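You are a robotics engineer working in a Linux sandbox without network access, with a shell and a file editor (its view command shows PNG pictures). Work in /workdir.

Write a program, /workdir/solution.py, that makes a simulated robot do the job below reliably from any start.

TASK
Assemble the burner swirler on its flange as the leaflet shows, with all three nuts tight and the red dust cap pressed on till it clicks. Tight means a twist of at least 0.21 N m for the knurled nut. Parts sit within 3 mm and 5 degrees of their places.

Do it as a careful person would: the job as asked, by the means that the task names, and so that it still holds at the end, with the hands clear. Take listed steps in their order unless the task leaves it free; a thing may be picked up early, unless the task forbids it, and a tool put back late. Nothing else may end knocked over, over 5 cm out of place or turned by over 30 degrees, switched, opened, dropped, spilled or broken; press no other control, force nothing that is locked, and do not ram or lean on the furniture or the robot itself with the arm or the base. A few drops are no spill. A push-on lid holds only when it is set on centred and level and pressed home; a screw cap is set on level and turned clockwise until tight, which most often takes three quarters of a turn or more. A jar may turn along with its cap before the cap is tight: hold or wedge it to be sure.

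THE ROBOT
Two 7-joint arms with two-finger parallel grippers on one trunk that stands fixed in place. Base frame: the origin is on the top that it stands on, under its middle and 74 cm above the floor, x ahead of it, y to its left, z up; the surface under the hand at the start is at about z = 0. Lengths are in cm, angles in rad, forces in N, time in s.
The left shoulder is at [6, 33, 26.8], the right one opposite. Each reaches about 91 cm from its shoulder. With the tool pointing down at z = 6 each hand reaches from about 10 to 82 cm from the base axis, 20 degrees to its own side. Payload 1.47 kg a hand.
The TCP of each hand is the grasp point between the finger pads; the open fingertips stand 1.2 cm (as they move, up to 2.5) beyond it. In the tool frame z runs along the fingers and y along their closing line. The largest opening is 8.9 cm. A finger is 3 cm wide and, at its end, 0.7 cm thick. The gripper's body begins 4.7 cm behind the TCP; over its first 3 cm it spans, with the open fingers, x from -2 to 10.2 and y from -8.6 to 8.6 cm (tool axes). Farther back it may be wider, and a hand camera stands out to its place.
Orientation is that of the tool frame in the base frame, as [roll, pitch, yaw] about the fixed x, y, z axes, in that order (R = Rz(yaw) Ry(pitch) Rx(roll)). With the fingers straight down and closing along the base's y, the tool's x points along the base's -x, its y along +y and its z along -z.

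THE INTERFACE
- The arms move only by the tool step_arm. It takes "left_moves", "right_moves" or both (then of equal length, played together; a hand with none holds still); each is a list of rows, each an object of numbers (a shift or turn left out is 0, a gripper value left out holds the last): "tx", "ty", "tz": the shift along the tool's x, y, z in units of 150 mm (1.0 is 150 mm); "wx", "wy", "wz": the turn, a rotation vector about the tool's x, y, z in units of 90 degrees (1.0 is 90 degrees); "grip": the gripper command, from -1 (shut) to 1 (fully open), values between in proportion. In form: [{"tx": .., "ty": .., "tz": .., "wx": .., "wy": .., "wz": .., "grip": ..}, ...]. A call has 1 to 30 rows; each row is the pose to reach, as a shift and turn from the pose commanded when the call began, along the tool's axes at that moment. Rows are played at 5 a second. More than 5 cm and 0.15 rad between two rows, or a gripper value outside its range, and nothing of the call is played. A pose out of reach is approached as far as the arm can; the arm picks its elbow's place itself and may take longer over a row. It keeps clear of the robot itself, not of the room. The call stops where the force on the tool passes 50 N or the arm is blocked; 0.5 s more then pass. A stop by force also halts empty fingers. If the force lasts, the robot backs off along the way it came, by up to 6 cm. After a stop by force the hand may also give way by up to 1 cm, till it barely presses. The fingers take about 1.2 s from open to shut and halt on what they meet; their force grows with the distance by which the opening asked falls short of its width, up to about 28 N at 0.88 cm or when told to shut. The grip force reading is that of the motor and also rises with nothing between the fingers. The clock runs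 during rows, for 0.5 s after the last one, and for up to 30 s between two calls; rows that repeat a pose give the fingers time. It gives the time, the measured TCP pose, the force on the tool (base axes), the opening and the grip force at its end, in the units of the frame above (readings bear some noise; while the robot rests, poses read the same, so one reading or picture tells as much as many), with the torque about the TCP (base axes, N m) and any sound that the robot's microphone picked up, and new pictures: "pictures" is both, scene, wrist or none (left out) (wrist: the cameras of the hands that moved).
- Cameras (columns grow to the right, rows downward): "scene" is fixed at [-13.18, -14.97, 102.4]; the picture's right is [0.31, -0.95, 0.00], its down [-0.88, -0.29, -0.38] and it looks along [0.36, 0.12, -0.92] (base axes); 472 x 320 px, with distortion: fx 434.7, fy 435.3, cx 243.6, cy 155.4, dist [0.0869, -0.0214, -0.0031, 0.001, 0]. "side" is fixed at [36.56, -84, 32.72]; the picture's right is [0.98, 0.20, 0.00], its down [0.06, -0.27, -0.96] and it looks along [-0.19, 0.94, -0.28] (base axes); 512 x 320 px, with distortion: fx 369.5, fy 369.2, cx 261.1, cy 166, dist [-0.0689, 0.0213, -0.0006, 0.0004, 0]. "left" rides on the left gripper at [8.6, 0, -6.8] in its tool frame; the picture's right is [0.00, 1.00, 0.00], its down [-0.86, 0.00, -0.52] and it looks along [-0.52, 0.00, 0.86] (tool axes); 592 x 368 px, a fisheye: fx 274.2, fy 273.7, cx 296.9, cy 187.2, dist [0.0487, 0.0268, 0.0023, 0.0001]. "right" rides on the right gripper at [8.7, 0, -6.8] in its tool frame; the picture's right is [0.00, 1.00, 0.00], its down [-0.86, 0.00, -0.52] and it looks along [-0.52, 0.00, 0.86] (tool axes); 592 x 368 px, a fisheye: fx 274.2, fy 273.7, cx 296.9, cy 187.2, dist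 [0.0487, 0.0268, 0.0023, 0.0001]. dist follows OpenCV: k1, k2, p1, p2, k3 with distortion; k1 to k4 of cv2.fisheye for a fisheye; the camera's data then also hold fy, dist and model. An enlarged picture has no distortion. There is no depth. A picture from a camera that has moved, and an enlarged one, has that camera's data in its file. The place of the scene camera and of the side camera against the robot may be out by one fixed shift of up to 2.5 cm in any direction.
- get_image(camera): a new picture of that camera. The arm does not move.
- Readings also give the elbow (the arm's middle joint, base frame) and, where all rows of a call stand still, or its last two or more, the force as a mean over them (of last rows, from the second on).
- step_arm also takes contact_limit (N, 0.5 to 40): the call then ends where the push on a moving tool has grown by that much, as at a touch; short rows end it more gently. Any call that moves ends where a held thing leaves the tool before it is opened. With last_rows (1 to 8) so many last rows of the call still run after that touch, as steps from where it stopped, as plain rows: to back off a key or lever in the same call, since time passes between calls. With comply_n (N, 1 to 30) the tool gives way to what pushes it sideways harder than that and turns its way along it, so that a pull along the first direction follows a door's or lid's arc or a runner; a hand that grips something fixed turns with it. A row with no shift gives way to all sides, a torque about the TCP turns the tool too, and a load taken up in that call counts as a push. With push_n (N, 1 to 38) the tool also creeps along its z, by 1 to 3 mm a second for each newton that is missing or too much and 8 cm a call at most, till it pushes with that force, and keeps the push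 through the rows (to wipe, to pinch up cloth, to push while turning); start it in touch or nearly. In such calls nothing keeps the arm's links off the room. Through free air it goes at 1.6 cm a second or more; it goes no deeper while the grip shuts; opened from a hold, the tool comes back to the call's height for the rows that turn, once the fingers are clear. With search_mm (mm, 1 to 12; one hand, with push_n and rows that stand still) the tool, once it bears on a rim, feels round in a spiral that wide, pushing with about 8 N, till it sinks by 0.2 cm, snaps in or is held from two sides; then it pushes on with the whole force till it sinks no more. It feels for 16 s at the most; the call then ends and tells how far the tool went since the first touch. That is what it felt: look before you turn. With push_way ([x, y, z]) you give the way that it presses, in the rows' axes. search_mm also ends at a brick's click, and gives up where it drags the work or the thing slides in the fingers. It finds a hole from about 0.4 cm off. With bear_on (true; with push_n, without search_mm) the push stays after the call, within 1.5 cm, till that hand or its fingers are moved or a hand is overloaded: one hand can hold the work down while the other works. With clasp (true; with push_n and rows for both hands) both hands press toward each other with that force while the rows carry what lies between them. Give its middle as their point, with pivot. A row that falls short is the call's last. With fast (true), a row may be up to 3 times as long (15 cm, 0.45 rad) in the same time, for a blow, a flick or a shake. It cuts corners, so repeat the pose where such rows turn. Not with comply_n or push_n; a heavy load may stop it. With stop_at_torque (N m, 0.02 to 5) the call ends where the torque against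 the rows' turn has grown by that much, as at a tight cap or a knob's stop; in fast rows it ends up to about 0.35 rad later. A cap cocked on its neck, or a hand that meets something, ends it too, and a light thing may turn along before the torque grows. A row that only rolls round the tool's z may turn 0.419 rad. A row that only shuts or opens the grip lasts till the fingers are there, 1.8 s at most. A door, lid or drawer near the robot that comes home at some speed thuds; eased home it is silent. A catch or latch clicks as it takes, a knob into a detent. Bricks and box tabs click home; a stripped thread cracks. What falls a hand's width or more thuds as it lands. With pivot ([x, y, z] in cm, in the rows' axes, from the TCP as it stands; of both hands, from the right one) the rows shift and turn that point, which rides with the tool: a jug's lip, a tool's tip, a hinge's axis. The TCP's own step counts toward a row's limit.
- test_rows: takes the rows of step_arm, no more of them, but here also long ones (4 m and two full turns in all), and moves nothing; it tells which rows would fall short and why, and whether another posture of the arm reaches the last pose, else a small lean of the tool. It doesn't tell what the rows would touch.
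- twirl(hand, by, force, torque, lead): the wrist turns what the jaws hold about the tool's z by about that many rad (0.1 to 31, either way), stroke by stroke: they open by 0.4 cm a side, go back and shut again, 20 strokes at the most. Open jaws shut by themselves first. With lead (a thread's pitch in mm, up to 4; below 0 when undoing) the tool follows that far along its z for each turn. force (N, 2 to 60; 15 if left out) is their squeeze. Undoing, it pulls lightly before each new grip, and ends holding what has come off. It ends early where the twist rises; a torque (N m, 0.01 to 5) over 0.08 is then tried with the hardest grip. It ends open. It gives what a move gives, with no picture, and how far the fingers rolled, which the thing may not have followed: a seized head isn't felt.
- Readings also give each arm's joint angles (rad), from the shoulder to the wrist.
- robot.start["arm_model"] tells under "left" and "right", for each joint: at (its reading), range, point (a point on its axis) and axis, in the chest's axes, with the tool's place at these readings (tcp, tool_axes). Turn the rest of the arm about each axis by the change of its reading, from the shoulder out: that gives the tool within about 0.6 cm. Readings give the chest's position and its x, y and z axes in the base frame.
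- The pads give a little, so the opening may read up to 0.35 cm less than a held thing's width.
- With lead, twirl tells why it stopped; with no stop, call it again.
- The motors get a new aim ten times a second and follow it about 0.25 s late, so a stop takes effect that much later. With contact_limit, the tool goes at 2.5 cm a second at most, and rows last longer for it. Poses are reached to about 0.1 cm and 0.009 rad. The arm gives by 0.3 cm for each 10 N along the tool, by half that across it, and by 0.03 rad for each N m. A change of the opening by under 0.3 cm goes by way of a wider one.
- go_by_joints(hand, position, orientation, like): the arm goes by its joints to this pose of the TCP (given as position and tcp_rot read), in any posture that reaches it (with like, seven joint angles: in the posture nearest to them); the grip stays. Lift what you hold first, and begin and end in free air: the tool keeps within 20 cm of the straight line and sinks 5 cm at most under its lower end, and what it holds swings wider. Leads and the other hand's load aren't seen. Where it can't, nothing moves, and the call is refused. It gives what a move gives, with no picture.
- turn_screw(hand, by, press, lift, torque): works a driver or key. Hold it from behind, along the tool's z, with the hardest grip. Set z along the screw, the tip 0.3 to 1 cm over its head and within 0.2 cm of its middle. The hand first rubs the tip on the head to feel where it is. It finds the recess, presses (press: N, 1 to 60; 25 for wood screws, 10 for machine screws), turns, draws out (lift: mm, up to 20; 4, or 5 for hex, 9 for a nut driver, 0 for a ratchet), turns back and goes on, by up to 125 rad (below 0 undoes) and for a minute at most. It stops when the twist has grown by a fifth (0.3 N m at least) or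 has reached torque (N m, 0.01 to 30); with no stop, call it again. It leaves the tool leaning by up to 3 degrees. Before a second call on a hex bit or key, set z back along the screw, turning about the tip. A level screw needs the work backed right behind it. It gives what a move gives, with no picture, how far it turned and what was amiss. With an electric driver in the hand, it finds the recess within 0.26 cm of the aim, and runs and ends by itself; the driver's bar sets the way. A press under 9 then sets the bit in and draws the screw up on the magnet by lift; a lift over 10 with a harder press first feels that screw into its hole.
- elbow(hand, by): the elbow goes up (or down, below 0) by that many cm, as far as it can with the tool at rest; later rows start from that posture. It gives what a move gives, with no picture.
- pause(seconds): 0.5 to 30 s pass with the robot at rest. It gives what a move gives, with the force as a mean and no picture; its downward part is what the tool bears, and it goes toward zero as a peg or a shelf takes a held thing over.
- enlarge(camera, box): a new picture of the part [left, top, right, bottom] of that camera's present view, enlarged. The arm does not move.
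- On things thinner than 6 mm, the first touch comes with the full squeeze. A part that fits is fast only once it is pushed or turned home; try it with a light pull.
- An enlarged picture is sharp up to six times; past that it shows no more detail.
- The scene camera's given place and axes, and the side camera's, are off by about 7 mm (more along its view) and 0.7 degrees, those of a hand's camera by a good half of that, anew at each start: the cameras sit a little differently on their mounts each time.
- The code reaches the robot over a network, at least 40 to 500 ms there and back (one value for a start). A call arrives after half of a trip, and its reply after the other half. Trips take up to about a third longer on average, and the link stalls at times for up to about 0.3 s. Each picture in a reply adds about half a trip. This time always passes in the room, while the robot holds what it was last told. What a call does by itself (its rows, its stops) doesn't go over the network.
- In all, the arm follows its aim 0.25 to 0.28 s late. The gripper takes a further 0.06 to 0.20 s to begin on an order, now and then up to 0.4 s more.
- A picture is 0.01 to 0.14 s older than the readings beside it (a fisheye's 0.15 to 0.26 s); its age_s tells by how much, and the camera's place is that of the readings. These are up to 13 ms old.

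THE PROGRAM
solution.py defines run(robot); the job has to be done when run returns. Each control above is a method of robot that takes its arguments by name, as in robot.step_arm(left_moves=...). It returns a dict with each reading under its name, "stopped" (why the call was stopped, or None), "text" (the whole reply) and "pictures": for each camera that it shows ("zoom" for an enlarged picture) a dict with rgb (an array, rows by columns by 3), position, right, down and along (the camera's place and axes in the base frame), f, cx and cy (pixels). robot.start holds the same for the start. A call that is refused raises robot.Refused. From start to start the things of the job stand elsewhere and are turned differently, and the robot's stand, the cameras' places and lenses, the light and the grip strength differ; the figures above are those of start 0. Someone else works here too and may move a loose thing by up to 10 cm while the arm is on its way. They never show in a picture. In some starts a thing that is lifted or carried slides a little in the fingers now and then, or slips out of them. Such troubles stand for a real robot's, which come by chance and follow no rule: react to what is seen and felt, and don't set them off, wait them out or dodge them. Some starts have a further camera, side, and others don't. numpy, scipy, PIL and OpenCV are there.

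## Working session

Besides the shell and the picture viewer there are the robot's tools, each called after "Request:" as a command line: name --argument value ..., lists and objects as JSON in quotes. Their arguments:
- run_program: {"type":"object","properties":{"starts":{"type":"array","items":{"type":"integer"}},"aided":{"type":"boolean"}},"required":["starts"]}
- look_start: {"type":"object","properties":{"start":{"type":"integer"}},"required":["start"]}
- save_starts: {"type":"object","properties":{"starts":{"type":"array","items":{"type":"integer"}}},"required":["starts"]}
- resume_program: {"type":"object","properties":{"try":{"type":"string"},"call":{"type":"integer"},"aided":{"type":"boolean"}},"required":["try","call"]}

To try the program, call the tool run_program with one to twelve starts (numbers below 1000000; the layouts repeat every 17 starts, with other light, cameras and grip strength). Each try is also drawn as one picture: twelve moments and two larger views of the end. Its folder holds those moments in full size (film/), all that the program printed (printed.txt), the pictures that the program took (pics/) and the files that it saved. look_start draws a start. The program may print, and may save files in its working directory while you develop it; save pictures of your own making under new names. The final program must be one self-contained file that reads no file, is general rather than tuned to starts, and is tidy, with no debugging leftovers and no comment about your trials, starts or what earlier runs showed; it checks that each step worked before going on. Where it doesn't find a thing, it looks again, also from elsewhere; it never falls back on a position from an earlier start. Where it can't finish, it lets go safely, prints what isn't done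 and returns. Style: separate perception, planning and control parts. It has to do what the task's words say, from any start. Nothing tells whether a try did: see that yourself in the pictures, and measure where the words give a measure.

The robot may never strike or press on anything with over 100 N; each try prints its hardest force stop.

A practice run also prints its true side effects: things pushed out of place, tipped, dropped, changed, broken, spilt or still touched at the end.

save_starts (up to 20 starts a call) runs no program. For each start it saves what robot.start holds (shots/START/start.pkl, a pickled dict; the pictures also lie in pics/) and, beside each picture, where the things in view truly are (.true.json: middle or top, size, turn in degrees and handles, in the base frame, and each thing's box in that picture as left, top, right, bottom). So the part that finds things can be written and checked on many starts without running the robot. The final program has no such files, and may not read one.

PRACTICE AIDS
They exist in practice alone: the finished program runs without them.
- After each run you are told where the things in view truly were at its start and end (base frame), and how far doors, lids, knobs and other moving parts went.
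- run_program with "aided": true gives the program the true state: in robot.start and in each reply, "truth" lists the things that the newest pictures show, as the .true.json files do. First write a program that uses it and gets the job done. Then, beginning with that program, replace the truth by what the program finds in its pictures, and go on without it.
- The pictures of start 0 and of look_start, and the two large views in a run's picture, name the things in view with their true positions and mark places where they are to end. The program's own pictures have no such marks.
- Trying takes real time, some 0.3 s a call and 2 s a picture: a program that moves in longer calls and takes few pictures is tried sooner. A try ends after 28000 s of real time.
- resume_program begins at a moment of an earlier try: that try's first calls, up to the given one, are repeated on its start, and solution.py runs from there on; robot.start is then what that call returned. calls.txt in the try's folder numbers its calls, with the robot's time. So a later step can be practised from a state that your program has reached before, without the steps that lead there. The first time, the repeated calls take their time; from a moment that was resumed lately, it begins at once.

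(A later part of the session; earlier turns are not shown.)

View /workdir/tmp/a.png

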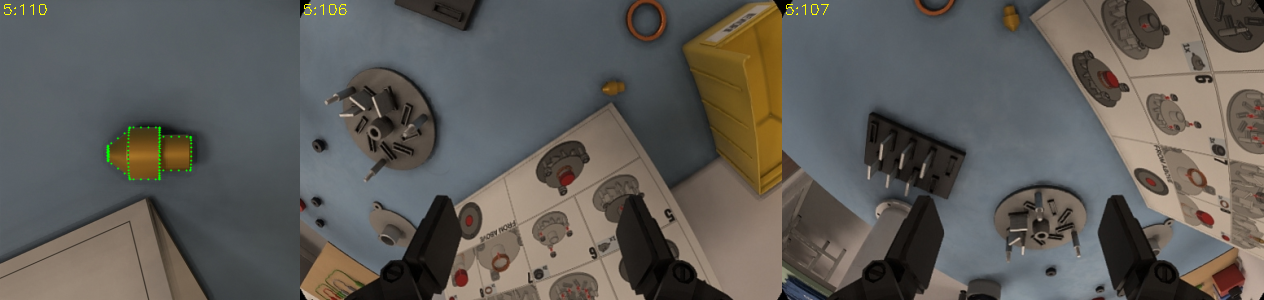

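```bash
cd /workdir; t=$(grep "== nozzle" runs/027_start0/trace.txt | head -1 | awk '{print $1}'); awk -v a=$t '$1>=a' runs/027_start0/trace.txt | grep -v "HEARD\|FOUND\|sight/come\|centred\|SEARCH" | sed 's/  */ /g' | head -36 | tail -31 | cut -c1-140; echo; t=$(grep "== hub" runs/027_start6/trace.txt | head -1 | awk '{print $1}'); awk -v a=$t '$1>=a' runs/027_start6/trace.txt | grep -v "HEARD\|FOUND\|sight/come\|centred\|SEARCH" | sed 's/  */ /g' | head -32 | tail -27 | cut -c1-140
```

```text
 974.5 FAILED-RAISED the nozzle is gone from the fingers or its place ['__init__', 'put_', 'fit_one', 'assemble']
1016.7 EXAMINED nozzle #[132, 133, 134, 135] near [ 8.4 56.9 1.6] q=0.95 at [ 8.4 56.78 0.94] lean 89 truth [ 8.4 56.8 1. ] 90
1016.7 == nozzle NONE
1016.7 == regrasp nozzle: left at [ 9.47 55.58 1. ] lean 90 pitch 10 heading -48 w 2.0 cost 2.3 call 551
1035.6 come_down by -2.95 limit 5 -> ok [ 8.94 56.13 2.85] F [-0.1 -0.3 0.3]
1037.0 shut 2.0 27.6
1038.1 see #138 take/fetch q=0.89 d=[-0.03 -0.01 0. ] yaw 0.000 lean 1.571
1040.5 == set down: left at [25.2 50.2 1. ] lean 90 pitch 10 heading -90 cost 1.4 call 564
1044.1 see #139 sight_load/set_down q=0.86 d=[-0. -0.01 -0.05] yaw -0.031 lean 1.550
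1052.0 set_down by -2.98 limit 3 -> stop [25.16 51.03 2.88] F [ 0.1 -0.4 0.5]
1076.0 EXAMINED nozzle #[140, 141, 142, 143] near [25.2 51.8 1. ] q=0.98 at [25.12 51.83 0.94] lean 90 truth [25.1 51.8 1. ] 90
1076.0 == nozzle NONE
1076.0 == regrasp nozzle: left at [25.13 50.23 1. ] lean 90 pitch 18 heading -90 w 2.0 cost 1.5 call 584
1096.3 come_down by -2.96 limit 5 -> ok [25.11 51.44 2.94] F [ 0. 0.8 -0.9]
1097.5 shut 1.95 28.0
1098.6 see #146 take/fetch q=0.89 d=[-0.02 0. 0. ] yaw 0.000 lean 1.571
1101.0 == set down: left at [25.2 50.2 1. ] lean 90 pitch 17 heading -90 cost 1.3 call 597
1103.4 see #147 sight_load/set_down q=0.90 d=[-0.01 0.02 -0.09] yaw -0.009 lean 1.551
1111.1 set_down by -2.96 limit 3 -> stop [25.23 51.45 2.95] F [ 0. 0.1 -0.5]
1134.5 EXAMINED nozzle #[148, 149, 150, 151] near [25.2 51.8 1. ] q=0.98 at [25.26 51.79 0.95] lean 88 truth [25.2 51.8 1. ] 90
1134.5 == nozzle NONE
1134.5 == regrasp nozzle: left at [25.26 50.19 1. ] lean 90 pitch 18 heading -90 w 2.0 cost 1.5 call 617
1154.6 come_down by -2.88 limit 5 -> ok [25.17 51.33 2.94] F [0. 0.2 0.3]
1156.0 shut 2.01 27.4
1157.1 see #154 take/fetch q=0.90 d=[-0.02 -0.02 0. ] yaw 0.000 lean 1.571
1159.6 == set down: left at [25.2 50.2 1. ] lean 90 pitch 17 heading -90 cost 1.3 call 630
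1162.1 see #155 sight_load/set_down q=0.91 d=[ 0.02 0.01 -0.07] yaw 0.011 lean 1.554
1170.1 set_down by -3.04 limit 3 -> stop [25.26 51.46 2.98] F [-0.7 0.4 1. ]
1193.3 EXAMINED nozzle #[156, 157, 158, 159] near [25.2 51.8 1. ] q=0.98 at [25.22 51.85 0.94] lean 90 truth [25.2 51.8 1. ] 90
1193.3 == nozzle NONE
1193.3 == regrasp nozzle: left at [25.2 50.25 1. ] lean 90 pitch 18 heading -91 w 2.0 cost 1.4 call 650

 904.1 see #118 take/fetch q=0.95 d=[-0.04 -0.01 0. ] yaw 0.000 lean 0.000
 906.8 == set down: left at [37.07 61.69 0. ] lean 0 pitch 18 heading -90 cost 1.0 call 454
 911.2 see #119 sight_load/set_down q=0.90 d=[ 0. -0.03 0.04] yaw -0.002 lean 0.010
 919.3 set_down by -2.96 limit 3 -> stop [37.15 62.42 2.83] F [-1.3 -0.4 0.2]
 942.8 EXAMINED hub cone #[120, 121, 122, 123] near [37.07 61.69 1.6 ] q=0.91 at [37.15 61.65 1.67] lean 0 truth [37.1 61.7 1.6] 0
 942.8 == hub cone NONE
 942.8 == regrasp hub cone: left at [37.15 61.65 0. ] lean 0 pitch 10 heading -89 w 3.4 cost 0.8 call 474
 973.5 come_down by -4.07 limit 5 -> ok [37.1 61.85 2.78] F [0.4 0.9 1.1]
 974.7 shut 3.42 28.3
 975.8 see #126 take/fetch q=0.94 d=[-0.04 0.04 0. ] yaw 0.000 lean 0.000
 978.5 == set down: left at [37.07 61.69 0. ] lean 0 pitch 10 heading -90 cost 0.7 call 487
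 981.2 see #127 sight_load/set_down q=0.93 d=[ 0.01 -0.06 0.06] yaw -0.000 lean 0.003
 989.4 set_down by -2.98 limit 3 -> stop [37.13 61.88 2.77] F [0. 0.3 0.5]
1012.9 EXAMINED hub cone #[128, 129, 130, 131] near [37.07 61.69 1.6 ] q=0.89 at [37.13 61.66 1.67] lean 0 truth [37.1 61.7 1.6] 0
1012.9 == hub cone NONE
1012.9 == regrasp hub cone: left at [37.13 61.66 0. ] lean 0 pitch 2 heading -104 w 3.4 cost 0.8 call 507
1043.0 come_down by -4.09 limit 5 -> ok [37.13 61.81 2.57] F [-0.5 -0.3 -0.3]
1044.4 shut 3.37 28.1
1045.5 see #134 take/fetch q=0.96 d=[-0.03 0.02 0. ] yaw 0.000 lean 0.000
1048.2 FAILED-RAISED the hub cone is gone from the fingers or its place ['__init__', 'check_load', 'play', 'move']
1049.0 STOPPED step_arm stopped in row 1 (left hand): the held thing left the tool; the commanded pose is now the measured one
1091.2 EXAMINED hub cone #[139, 140, 141, 142] near [37.71 61.91 1.6 ] q=0.91 at [37.65 61.9 1.67] lean 0 truth [37.6 61.9 1.6] 0
1091.2 == hub cone NONE
1091.2 == regrasp hub cone: left at [37.65 61.9 0. ] lean 0 pitch 3 heading -5 w 3.4 cost 0.9 call 546
1124.1 come_down by -4.08 limit 5 -> ok [37.58 61.91 2.6 ] F [ 0.2 -0.3 -0.4]
1125.5 shut 3.39 28.3
1126.6 see #145 take/fetch q=0.91 d=[-0.05 -0.04 0. ] yaw 0.000 lean 0.000
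```

```bash
cd /workdir; wc -l src/*.py; ls dev
```

```text
   141 src/00_head.py
   414 src/10_models.py
   240 src/20_perception.py
   193 src/25_survey.py
   135 src/27_loose.py
   183 src/30_planning.py
   112 src/35_grasps.py
   140 src/37_regrasps.py
   223 src/40_control.py
   157 src/50_survey_moves.py
   238 src/60_skills.py
   126 src/70_job.py
  2302 total
__pycache__
base.py
brief.sh
build.py
drops.py
ed.py
exp.py
f_cal.py
f_drops.py
f_probe.py
f_short.py
f_spill.py
f_survey.py
f_trace.py
geo.py
kin.py
lib.py
resume.py
shapefit.py
sheet.py
show.py
t2.py
t3.py
t4.py
t5.py
t_cal.py
t_loose.py
t_places.py
t_plan.py
t_regrasp.py
t_rough.py
t_sight.py
```

```bash
cd /workdir; cat src/00_head.py src/10_models.py
```

```text
"""Assembles the burner swirler on its flange.

Lengths are in cm, angles in rad, poses are 4x4 matrices in the base frame.
The parts of the file: geometry, models, perception, planning, control, the job.
"""
from contextlib import suppress
from dataclasses import dataclass, field
from itertools import chain, islice, product

import cv2
import numpy as np
from scipy import ndimage
from scipy.optimize import least_squares
from scipy.sparse.csgraph import dijkstra
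from scipy.spatial.transform import Rotation

HANDS = ("left", "right")
PI = np.pi
UP = np.array([0.0, 0.0, 1.0])


class Failed(Exception):
    """A step did not work; the message says what was seen or felt."""


class NoWay(Failed):
    """An arm cannot get to where it is wanted."""


class Missing(Failed):
    """A thing is not where it was last seen."""

    def __init__(self, thing):
        super().__init__(f"the {thing.kind.name} is not where it was")
        self.thing = thing


class Askew(Failed):
    """A part that was let go does not sit in its place; thing is the part as it lies."""

    def __init__(self, thing):
        super().__init__(f"the {thing.kind.name} does not sit in its place")
        self.thing = thing


class Lost(Failed):
    """A part has left the fingers or its place; T is where it was last known to be."""

    def __init__(self, kind, T):
        super().__init__(f"the {kind.name} is gone from the fingers or its place")
        self.kind, self.T = kind, T


class BadHold(Failed):
    """The held part cannot be fitted as it lies in the fingers."""


# ======================================================================
# Geometry
# ======================================================================

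def wrap(angle):
    return (angle + PI) % (2 * PI) - PI


def unit(v):
    return v / (np.linalg.norm(v, axis=-1, keepdims=True) + 1e-12)


def about(axis, angle):
    """Rotation matrices about axis 0, 1 or 2, for one angle or an array of them."""
    angle = np.asarray(angle, float)
    i, j = (axis + 1) % 3, (axis + 2) % 3
    R = np.zeros(angle.shape + (3, 3))
    R[..., axis, axis] = 1
    R[..., i, i] = R[..., j, j] = np.cos(angle)
    R[..., j, i] = np.sin(angle)
    R[..., i, j] = -np.sin(angle)
    return R


def pose(position=(0, 0, 0), rotation=None):
    T = np.eye(4)
    T[:3, 3] = position
    if rotation is not None:
        T[:3, :3] = rotation
    return T


def standing(x, y, z=0.0, yaw=0.0):
    return pose((x, y, z), about(2, yaw))


def twist(v):
    """The pose for a shift v[:3] and a rotation vector v[3:]."""
    return pose(v[:3], cv2.Rodrigues(np.array(v[3:6], float))[0])


def inverse(T):
    return pose(-T[:3, :3].T @ T[:3, 3], T[:3, :3].T)


def apply(T, points):
    return np.asarray(points, float) @ T[:3, :3].T + T[:3, 3]


def moved(T, shift):
    return pose(T[:3, 3] + shift, T[:3, :3])


def slid(T, dx, dy, yaw):
    """A pose shifted level, and turned about the vertical."""
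    return pose(T[:3, 3] + (dx, dy, 0), about(2, yaw) @ T[:3, :3])


def raised(T, height):
    return moved(T, height * UP)


def yaw_of(T):
    return np.arctan2(T[1, 0], T[0, 0])


def lean_of(T):
    """The angle between a pose's z axis and the vertical."""
    return np.arccos(np.clip(T[2, 2], -1, 1))


def apart(A, B):
    """The level distance between two poses."""
    return np.linalg.norm(A[:2, 3] - B[:2, 3])


def polar(radius, angle, z=0.0):
    angle = np.asarray(angle, float)
    return np.stack([radius * np.cos(angle), radius * np.sin(angle), z + 0 * angle], -1)


def pointing_down(heading, tilt=0.0):
    """Tool axes with the camera's side toward heading; a tilt above 0 lifts that side."""
    return about(2, heading) @ np.diag([1.0, -1.0, -1.0]) @ about(1, tilt)


# ======================================================================
# Models: the parts as the leaflet shows them, and the robot's body
# ======================================================================

@dataclass
class Shape:
    """Points on a thing's edges, and the solids that fill it.

    Each edge row holds the point, the edge's direction and, on a curved side that only shows in outline, its normal."""
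    edges: np.ndarray = field(default_factory=lambda: np.zeros((0, 3, 3)))
    drums: list = field(default_factory=list)    # (pose of the middle, radius, half height)
    blocks: list = field(default_factory=list)   # (pose of the middle, half sizes)

    @property
    def points(self):
        return self.edges[:, 0]

    def __add__(self, other):
        return Shape(np.vstack([self.edges, other.edges]), self.drums + other.drums, self.blocks + other.blocks)

    def at(self, T):
        return Shape(self.edges @ T[:3, :3].T + np.outer([1, 0, 0], T[:3, 3]),
                     [(T @ M, r, h) for M, r, h in self.drums], [(T @ M, s) for M, s in self.blocks])

    def near(self, point, reach=12.0):
        """Its solids that come within reach of a point."""
        return Shape(drums=[solid for solid in self.drums if Shape(drums=[solid]).distance(point) < reach],
                     blocks=[solid for solid in self.blocks if Shape(blocks=[solid]).distance(point) < reach])

    def corners(self):
        """Some points that span it."""
        return self.points[~self.edges[:, 2].any(1)][::3]

    def solids(self):
        return Shape(drums=self.drums, blocks=self.blocks)

    def distance(self, points):
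        """How far each point is from the solids; below 0 inside."""
        best = np.full(points.shape[:-1], 99.0)
        gaps = [np.abs(apply(inverse(M), points)) - half for M, half in self.blocks]
        for M, radius, half in self.drums:
            p = apply(inverse(M), points)
            gaps.append(np.stack([np.hypot(p[..., 0], p[..., 1]) - radius, np.abs(p[..., 2]) - half], -1))
        for gap in gaps:
            best = np.minimum(best, np.linalg.norm(np.maximum(gap, 0), axis=-1) + np.minimum(gap.max(-1), 0))
        return best

    def hides(self, points, eye, skin=0.02):
        """Whether a solid lies between each point and the eye."""
        hidden = np.zeros(len(points), bool)
        solids = [(M, half - skin, 0) for M, half in self.blocks]
        solids += [(M, np.array([r, r, h]) - skin, r - skin) for M, r, h in self.drums]
        for M, half, radius in solids:
            p = apply(inverse(M), points)
            ray = apply(inverse(M), eye) - p + 1e-9
            a, b = (-half - p) / ray, (half - p) / ray
            enter, leave = np.minimum(a, b).max(1), np.maximum(a, b).min(1)
            if radius:
                square = (ray[:, :2] ** 2).sum(1)
                middle = -(p[:, :2] * ray[:, :2]).sum(1) / square
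                chord = np.sqrt(np.maximum(middle ** 2 - ((p[:, :2] ** 2).sum(1) - radius ** 2) / square, 0))
                enter, leave = np.maximum(enter, middle - chord), np.minimum(leave, middle + chord)
            hidden |= (leave > enter) & (leave > 0) & (enter < 1)
        return hidden


def edges(points, directions, normals=0.0):
    return Shape(np.stack(np.broadcast_arrays(points, directions, normals), -2).reshape(-1, 3, 3))


def circle(radius, z, count=40):
    angles = np.arange(count) * 2 * PI / count
    return edges(polar(radius, angles, z), polar(1, angles + PI / 2))


def line(a, b, spacing=0.3):
    a, b = np.array(a, float), np.array(b, float)
    count = max(3, int(np.linalg.norm(b - a) / spacing))
    return edges(a + (b - a) * (np.arange(count)[:, None] + 0.5) / count, unit(b - a))


FACETS = 36


def side(lower, upper):
    """The curved side between two circles, each given as (radius, z)."""
    meridian = line((lower[0], 0, lower[1]), (upper[0], 0, upper[1]), 0.25)
    meridian.edges[:, 2] = np.cross([0, 1, 0], meridian.edges[:, 1])
    return copies(meridian, around(0.0, 0, FACETS, 0.0))


def oblong(length, width, z, spacing=0.3):
    corners = [(sx * length / 2, sy * width / 2, z) for sx, sy in ((1, 1), (-1, 1), (-1, -1), (1, -1))]
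    return sum((line(corners[i - 1], corners[i], spacing) for i in range(4)), Shape())


def drum(radius, bottom, top):
    return Shape(drums=[(standing(0, 0, (bottom + top) / 2), radius, (top - bottom) / 2)])


def block(length, width, bottom, top):
    return Shape(blocks=[(standing(0, 0, (bottom + top) / 2), np.array([length, width, top - bottom]) / 2)])


def board(foot, ridge, height, width):
    """A thin board that leans from x = foot on the table to x = ridge."""
    T = pose((foot, 0, 0), about(1, np.arctan2(ridge - foot, height)))
    return block(0.4, width, 0, np.hypot(ridge - foot, height)).at(T)


def copies(shape, places):
    return sum((shape.at(T) for T in places), Shape())


@dataclass(eq=False)
class Kind:
    name: str
    shape: Shape
    radius: float           # of its outline on the table
    height: float
    width: float = 0.0      # between the pads
    waist: tuple = None     # the heights between which it is that wide
    tips: float = 0.0       # the fingertips' height over its foot when it is held
    play: float = 1.6       # how much wider than that the fingers open round it
    entry: float = 0.0      # how far over its place on the flange it starts to go in or on
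    period: float = 0.0     # the turn that leaves it looking the same; 0 if it is round
    reversible: bool = False    # whether it is the same upside down
    oblong: tuple = None    # the sides of its outline on the table, unless that is round
    hole: float = 0.0       # the radius within which the table shows through it
    colour: str = None      # tells the small parts apart

    def size(self):
        """How far it reaches from its middle."""
        return np.linalg.norm(self.shape.points - self.height / 2 * UP, axis=1).max()

    def width_along(self, line):
        """How far apart the pads stand when they close on it along a line of its frame."""
        return (3.2, 0.5, 4.0)[np.abs(line).argmax()] if self is VANE else self.width

    def core(self):
        """Points between the pads wherever these have a hold on it."""
        sides = (np.linspace(-1.5, 1.5, 7), (-0.2, 0.2)) if self is VANE else (0, 0)
        return np.stack(np.meshgrid(*sides, np.linspace(*self.waist, 9)), -1).reshape(-1, 3)

    def footprint(self, points):
        """How far points of the table are from where it stands; below 0 under it."""
        if self.oblong:
            return (np.abs(points[..., :2]) - np.array(self.oblong) / 2).max(-1)
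        radius = np.linalg.norm(points[..., :2], axis=-1)
        return np.where(radius < self.hole, 0.1, radius - self.radius)


def around(radius, first, count, z, turn=0.0):
    angles = np.radians(first) + np.arange(count) * 2 * PI / count
    return [standing(*polar(radius, a, z), a + np.radians(turn)) for a in angles]


SLOTS = around(5.2, 20, 9, 1.0, turn=40)
STUDS = around(8.0, 90, 3, 0.0)
POCKETS = [standing(x, 3.6 * (i - (n - 1) / 2), 1.2) for x, n in ((2.7, 5), (-2.7, 4)) for i in range(n)]

STUD = circle(0.3, 7.0, 16) + circle(0.6, 4.88, 20) + drum(0.4, 4.88, 6.85) + drum(0.6, 1.0, 4.88)
PIN = circle(0.655, 2.0, 24) + circle(0.78, 1.78, 24) + drum(0.78, 1.0, 1.78)
SLOT = oblong(3.85, 1.17, 0.62, 0.5) + oblong(3.38, 0.68, 0.48, 0.5) + block(3.8, 1.1, 0, 0.45)
FLANGE = Kind("flange", circle(9.31, 1.0, 120) + drum(9.3, 0, 0.98) + PIN + copies(STUD, STUDS) + copies(SLOT, SLOTS),
              radius=9.4, height=7.0, period=2 * PI / 3)
RACK = Kind("vane holder", oblong(11, 17.5, 1.2, 0.6) + block(11, 17.5, 0, 1.2) + copies(block(3.8, 1.1, 0, 0.8), POCKETS),
            radius=10.3, height=5.2, period=2 * PI, oblong=(11, 17.5))
VANE_END = (line((1.53, -0.17, 4), (1.53, 0.17, 4), 0.04) + line((1.6, -0.17, 3.92), (1.6, 0.17, 3.92), 0.08)
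            + line((1.57, -0.17, 0), (1.57, 0.17, 0), 0.03)
            + line((-1.5, 0.24, 4), (1.5, 0.24, 4), 0.4) + line((-1.5, 0.25, 0), (1.5, 0.25, 0), 0.4)
            + line((1.58, 0.24, 0.2), (1.58, 0.24, 3.8), 0.4) + line((1.58, -0.24, 0.2), (1.58, -0.24, 3.8), 0.4))
VANE = Kind("vane", VANE_END + VANE_END.at(standing(0, 0, 0, PI)) + block(3.08, 0.48, 0, 4.0),
            radius=1.6, height=4.0, width=0.5, waist=(0, 4.0), tips=2.0, play=1.0, entry=0.6, period=PI, reversible=True,
            colour="grey")
CONE = Kind("hub cone", circle(1.7, 0) + circle(0.85, 0, 24) + circle(1.7, 1.65) + circle(1.3, 3.15) + circle(0.85, 3.15)
            + side((1.7, 0), (1.7, 1.65)) + side((1.7, 1.65), (1.3, 3.15))
            + drum(1.7, 0, 1.65) + drum(1.45, 1.65, 2.5) + drum(1.3, 2.5, 3.15),
            radius=1.7, height=3.2, width=3.4, waist=(0, 1.65), tips=0.3, play=1.0, entry=1.0, colour="grey")
NOZZLE = Kind("nozzle", circle(0.65, 0, 24) + circle(1.0, 1.2) + circle(1.0, 2.35) + circle(0.3, 3.2, 16)
              + circle(0.13, 3.2, 12) + side((0.65, 0), (0.65, 1.2)) + side((1.0, 1.2), (1.0, 2.35))
              + side((0.87, 2.42), (0.3, 3.2)) + drum(0.65, 0, 1.2) + drum(1.0, 1.2, 2.35) + drum(0.5, 2.35, 2.9),
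              radius=1.0, height=3.2, width=2.0, waist=(1.2, 2.35), tips=1.4, play=1.2, entry=1.15, colour="brass")
LUG = circle(1.3, 0.6, 24) + circle(0.48, 0.6, 20) + drum(1.3, 0, 0.6)
COVER = Kind("cover", circle(7.1, 0.4, 90) + drum(7.1, 0, 0.4) + circle(2.17, 3.95) + circle(1.8, 3.95)
             + drum(2.17, 0.4, 3.95) + copies(LUG, STUDS),
             radius=7.1, height=3.95, width=4.34, waist=(0.6, 3.95), tips=1.2, entry=2.0, period=2 * PI / 3, hole=2.2)
NUT = Kind("nut", circle(0.85, 0, 24) + circle(0.48, 0, 16) + circle(1.36, 0.55) + circle(1.36, 1.6) + circle(0.46, 1.6, 24)
           + side((0.85, 0), (0.85, 0.55)) + side((1.36, 0.55), (1.36, 1.6)) + drum(0.85, 0, 0.55) + drum(1.36, 0.55, 1.6),
           radius=1.36, height=1.6, width=2.72, waist=(0.55, 1.6), tips=0.45, entry=0.55, colour="black")
RING = Kind("copper ring", circle(2.78, 0, 48) + circle(2.78, 0.9, 48) + circle(2.3, 0, 48) + circle(2.3, 0.9, 48)
            + side((2.78, 0), (2.78, 0.9)) + drum(2.78, 0, 0.9),
            radius=2.78, height=0.9, width=5.56, waist=(0, 0.9), tips=0.2, entry=3.5, hole=2.2, reversible=True, colour="copper")
CAP = Kind("dust cap", circle(2.58, 0, 48) + circle(2.23, 0, 48) + circle(2.56, 1.52, 48) + side((2.58, 0), (2.58, 1.5))
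           + drum(2.56, 0, 1.52),
           radius=2.58, height=1.62, width=5.16, waist=(0, 1.5), tips=0.3, entry=1.1, colour="red")
LEAFLET = Kind("leaflet", board(-9.65, 4.5, 26.5, 42) + board(9.65, 4.5, 26.5, 42),
               radius=23.2, height=26.5, oblong=(19.3, 42))
ARM_FOOT = Kind("arm's foot", drum(6.0, 0, 32), radius=6.3, height=32)
POLE_FOOT = Kind("pole's foot", drum(5.0, 0, 13), radius=5.0, height=13)

# The leaflet's steps: each part with the places of its foot in the flange's frame.
STEPS = {VANE: SLOTS, CONE: [standing(0, 0, 1.0)], NOZZLE: [standing(0, 0, 3.0)], COVER: [standing(0, 0, 4.95)],
         NUT: [raised(T, 6.45) for T in STUDS], RING: [standing(0, 0, 5.4)], CAP: [standing(0, 0, 7.8)]}
# What stands on the table at the start, and how many of each.
KIT = [(FLANGE, 1), (COVER, 1), (RACK, 1), (CAP, 1), (RING, 1), (NOZZLE, 1), (CONE, 1), (NUT, 3)]


@dataclass(eq=False)
class Thing:
    """Something in the room, and the parts (kind, place in its frame) that it carries."""
    kind: Kind
    T: np.ndarray
    carries: list = field(default_factory=list)

    def shape(self):
        """Vanes have play in the flange's slots, so their edges say little about where it is."""
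        return sum(((kind.shape.solids() if (self.kind, kind) == (FLANGE, VANE) else kind.shape).at(place)
                    for kind, place in self.carries), self.kind.shape)

    def solid(self):
        return self.shape().at(self.T)

    def middle(self):
        return apply(self.T, self.kind.height / 2 * UP)


@dataclass(eq=False)
class Spot:
    """Where a part stands or is to stand: a place in a thing's frame. A loose part is its own thing."""
    thing: Thing
    place: np.ndarray = field(default_factory=pose)

    def pose(self):
        return self.thing.T @ self.place


@dataclass
class Room:
    """The table, what stands in the way on it and round it, and the things of the job."""
    table: np.ndarray = None          # the pose of a corner of its top
    size: np.ndarray = None
    fixtures: Shape = field(default_factory=Shape)
    clutter: np.ndarray = None        # the distance to whatever else is on the table, on a 1 cm grid
    things: list = field(default_factory=list)

    CLUTTER_HEIGHT = 14.0
    THINGS_HEIGHT = 8.0

    def distance(self, points):
        """How far each point is from all that is not part of the job, less what that may be off by."""
        best = self.fixtures.distance(points)
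        if self.clutter is not None:
            p = np.moveaxis(apply(inverse(self.table), points), -1, 0)
            gap = ndimage.map_coordinates(self.clutter, p[:2], order=1, mode="nearest")
            best = np.minimum(best, np.hypot(gap, np.maximum(p[2] - self.CLUTTER_HEIGHT, 0)))
        return best - 0.8

    def headroom(self, points):
        """How far each point is from the table and from the space that the things of the job may take up on it."""
        over = points[..., 2] - self.THINGS_HEIGHT
        if not self.things:
            return over
        beside = np.min([np.linalg.norm(points[..., :2] - thing.T[:2, 3], axis=-1) - thing.kind.radius - 3
                         for thing in self.things], 0)
        return np.minimum(points[..., 2] - 1.5, np.where(beside > 0, np.hypot(beside, np.maximum(over, 0)), over))

    def mapped(self):
        return self.table is not None

    def of_kind(self, kind):
        return [thing for thing in self.things if thing.kind is kind]

    def at(self, spot):
        """The thing of a spot, and what that stands on."""
        return [thing for thing in self.things
                if thing is spot.thing or thing.kind.footprint(apply(inverse(thing.T), spot.pose()[:3, 3])) < 2.0]

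    def supplies(self, kind):
        """The spots of the parts of a kind, in groups that go in turn: first those that lie on something else."""
        loose = [Spot(thing) for thing in self.of_kind(kind)]
        racked = [Spot(rack, place) for rack in self.of_kind(RACK) for held, place in rack.carries if held is kind]
        on_top = [spot for spot in loose if len(self.at(spot)) > 1]
        return [spots for spots in (on_top, [spot for spot in loose if spot not in on_top], racked) if spots]

    def free_seats(self, kind):
        """The spots of the flange that still lack a part of a kind."""
        return [Spot(flange, place) for flange in self.of_kind(FLANGE) for place in STEPS[kind]
                if not any(held is kind and apart(at, place) < 0.1 for held, at in flange.carries)]

    def remove(self, spot):
        if spot.thing.kind in (RACK, FLANGE):
            spot.thing.carries = [entry for entry in spot.thing.carries if entry[1] is not spot.place]
        else:
            self.things.remove(spot.thing)


def fingertips(opening):
    """How far the fingertips stand beyond the TCP."""
    return np.sqrt(5.5 ** 2 - (0.49 * opening - 0.8145) ** 2) - 3.004


def finger_shape(opening):
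    """The fingers as the hand's camera sees them, in the tool's frame."""
    tip, side = fingertips(opening), opening / 2
    finger = (block(3.2, 0.7, tip - 4.1, tip + 0.05).at(standing(0, side + 0.42))
              + block(1.8, 0.8, tip - 4.1, tip - 0.7).at(standing(0, side + 1.1))
              + block(3.6, 3.1, -9, tip - 4.0).at(standing(0, side + 1.65)))
    return finger + finger.at(standing(0, 0, 0, PI)) + block(4.4, 10, -14, -4.7)


def hand_balls(opening):
    """Balls (x, y, z, radius) in the tool's frame that cover the hand and its camera."""
    tip, side = fingertips(opening), opening / 2
    finger = [(x, side + 0.35, tip - back, 0.42) for x in (-1.2, 0, 1.2) for back in (0.42, 2, 3.6)]
    finger += [(0, side + 0.7, tip - 1.5, 0.7), (0, side + 0.7, tip - 3, 0.7), (0, side + 1.2, tip - 5.7, 1.7),
               (0, 0.4 * opening + 3.2, -6, 2.0), (0, 0.2 * opening + 3.3, -8, 2.2), (0, 2.4, -7.2, 2.7),
               (-4.2, 1, -9, 2.1), (-4.2, 1, -11.5, 2.1), (0, 3.8, -16, 1.9)]
    return np.vstack([finger, np.array(finger) * [1, -1, 1, 1],
                      [(0, 0, -11, 4.6), (9.2, 0, -7.8, 2.4), (5.8, 0, -10, 1.5)]])


def pole_balls():
    """Balls that cover the camera pole between the arms."""
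    mast = [(-0.29 * (z - 12), 0, z, 2.3) for z in np.arange(14, 84, 3.0)]
    foot = [(*polar(2.5, a)[:2], z, 2.7) for a in np.arange(8) * PI / 4 for z in (2, 6)]
    return np.array(mast + foot + [(x, 0, 11, 3.2 if x < -5 else 2.6) for x in np.arange(-8.5, 8, 2.6)])


class Arm:
    """Kinematics of one arm, and the balls that cover its links."""

    UPPER = np.array([5.25, 0, 29.3])
    FORE = np.array([7.75, 0, -34.25])
    WRIST = np.array([7.6, 0, -24.68])
    FLIP = np.diag([1.0, -1.0, -1.0])
    # link, middle in the right arm's link frame (the left arm mirrors it), radius
    BALLS = [
        (2, (0, 0, 0), 5.6), (2, (0, 6.8, 0), 5.2), (2, (0, 7.0, 6), 4.6), (2, (0, 4.0, 11), 5.2),
        (2, (0, 0, 14.5), 5.0), (3, (0, 0, 20), 4.9), (3, (2.5, 0, 25), 5.2), (3, (5.25, 0, 29.3), 5.3),
        (3, (5.25, -4, 29.3), 5.0),
        (4, (0, -6.3, 0), 4.8), (4, (4.0, -6.0, -5), 4.6), (4, (7.75, -3.5, -10), 4.8), (4, (7.75, 0, -14), 4.6),
        (5, (0, 0, 16), 4.3), (5, (0, -3.5, 11.5), 4.0), (5, (0, -6.5, 6), 3.6), (5, (0, -5.5, 0), 4.4),
        (6, (0, 0, 0), 5.2), (6, (4, 0, 0), 4.8), (6, (7.6, 0, 0.5), 4.6), (6, (7.6, 0, -4), 4.4),
        (6, (7.6, 0, -8), 4.4), (6, (7.6, 0, -12), 4.4),
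    ]

    def __init__(self, model, chest):
        self.shoulder = np.array(chest, float) + model["point"][0]
        self.signs = np.array([np.sign(model["axis"][0][2]), 1] * 4)[:7]
        self.limits = np.array(model["range"]) + [0.1, -0.1]
        self.links = np.array([ball[0] for ball in self.BALLS])
        self.radii = np.array([ball[2] for ball in self.BALLS])
        column = [(0, 0, z, 5.2) for z in (5, 9, 13, 17, 21)] + [(-7.5, 0, 3, 2.8)]
        column += [(*polar(5.3, a)[:2], 0.3, 1.2) for a in np.arange(14) * PI / 7]
        self.column = np.array(column) + [*self.shoulder[:2], 0, 0]
        self.core = np.vstack([self.column, [*self.shoulder, 7.0], [*self.shoulder + 9 * UP, 6.0]])

    def frames(self, q):
        """The axes and the origin of links 2 to 7 for joint angles of shape (n, 7)."""
        q = np.atleast_2d(q) * self.signs
        R2 = about(2, q[:, 0]) @ about(1, q[:, 1])
        R3 = R2 @ about(2, q[:, 2])
        R4 = R3 @ about(1, q[:, 3] - PI)
        R5 = R4 @ about(2, -q[:, 4])
        R6 = R5 @ about(1, q[:, 5])
        shoulder = np.tile(self.shoulder, (len(q), 1))
        elbow = shoulder + R3 @ self.UPPER
        wrist = elbow + R4 @ self.FORE
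        tool = R6 @ about(2, -q[:, 6]) @ self.FLIP
        return {2: (R2, shoulder), 3: (R3, shoulder), 4: (R4, elbow), 5: (R5, wrist),
                6: (R6, wrist), 7: (tool, wrist + R6 @ self.WRIST)}

    def upright(self, azimuth, lean, bend, roll):
        """The posture with the arm in one vertical plane and the tool pointing down."""
        return np.array([azimuth * self.signs[0], lean, 0, bend, 0, PI - bend - lean, roll])

    def tool(self, q):
        R, p = self.frames(q)[7]
        return pose(p[0], R[0])

    def balls(self, frames):
        return np.stack([frames[link][1] + frames[link][0] @ (np.array(middle) * [1, self.signs[0], 1])
                         for link, middle, _ in self.BALLS], 1)

    def postures(self, T, rolls):
        """Two elbow-up postures that reach T for each angle of the last joint; nan where there is none."""
        rolls = np.asarray(rolls, float) * self.signs[6]
        R6 = T[:3, :3] @ self.FLIP @ about(2, rolls)
        reach = T[:3, 3] - R6 @ self.WRIST - self.shoulder
        a, b = np.linalg.norm(self.UPPER), np.linalg.norm(self.FORE)
        with np.errstate(invalid="ignore", divide="ignore"):
            bend = np.arccos(((reach ** 2).sum(1) - a * a - b * b) / (2 * a * b))
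            knee = bend + np.arctan2(*self.UPPER[::2]) - np.arctan2(*self.FORE[::2])
            flat = self.UPPER + about(1, knee) @ self.FORE
            slope = np.arctan2(flat[:, 0], flat[:, 2])[:, None]
            e1, hinge = unit(reach), R6[:, :, 1]
            along = (hinge * e1).sum(1, keepdims=True)
            across = hinge - along * e1
            c = -along / np.tan(knee[:, None] - slope) / np.linalg.norm(across, axis=1, keepdims=True)
            side = np.cross(e1, unit(across)) * np.sqrt(1 - c * c)
            e2 = c * unit(across) - side * np.sign(side[:, 2:])
            x3 = np.sin(slope) * e1 + np.cos(slope) * e2
            z3 = np.cos(slope) * e1 - np.sin(slope) * e2
            R3 = np.stack([x3, np.cross(z3, x3), z3], -1)
            M = (R3 @ about(1, knee)).transpose(0, 2, 1) @ R6
            outer = [knee + PI, np.arctan2(M[:, 0, 1], M[:, 1, 1]), np.arctan2(-M[:, 2, 0], M[:, 2, 2]), rolls]
            q = np.vstack([np.stack([np.arctan2(s * z3[:, 1], s * z3[:, 0]), s * np.arccos(z3[:, 2]),
                                     np.arctan2(s * R3[:, 2, 1], -s * R3[:, 2, 0])] + outer, 1)
                           for s in (1, -1)]) * self.signs
            q[~((q > self.limits[:, 0]) & (q < self.limits[:, 1])).all(1)] = np.nan
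        return q
```

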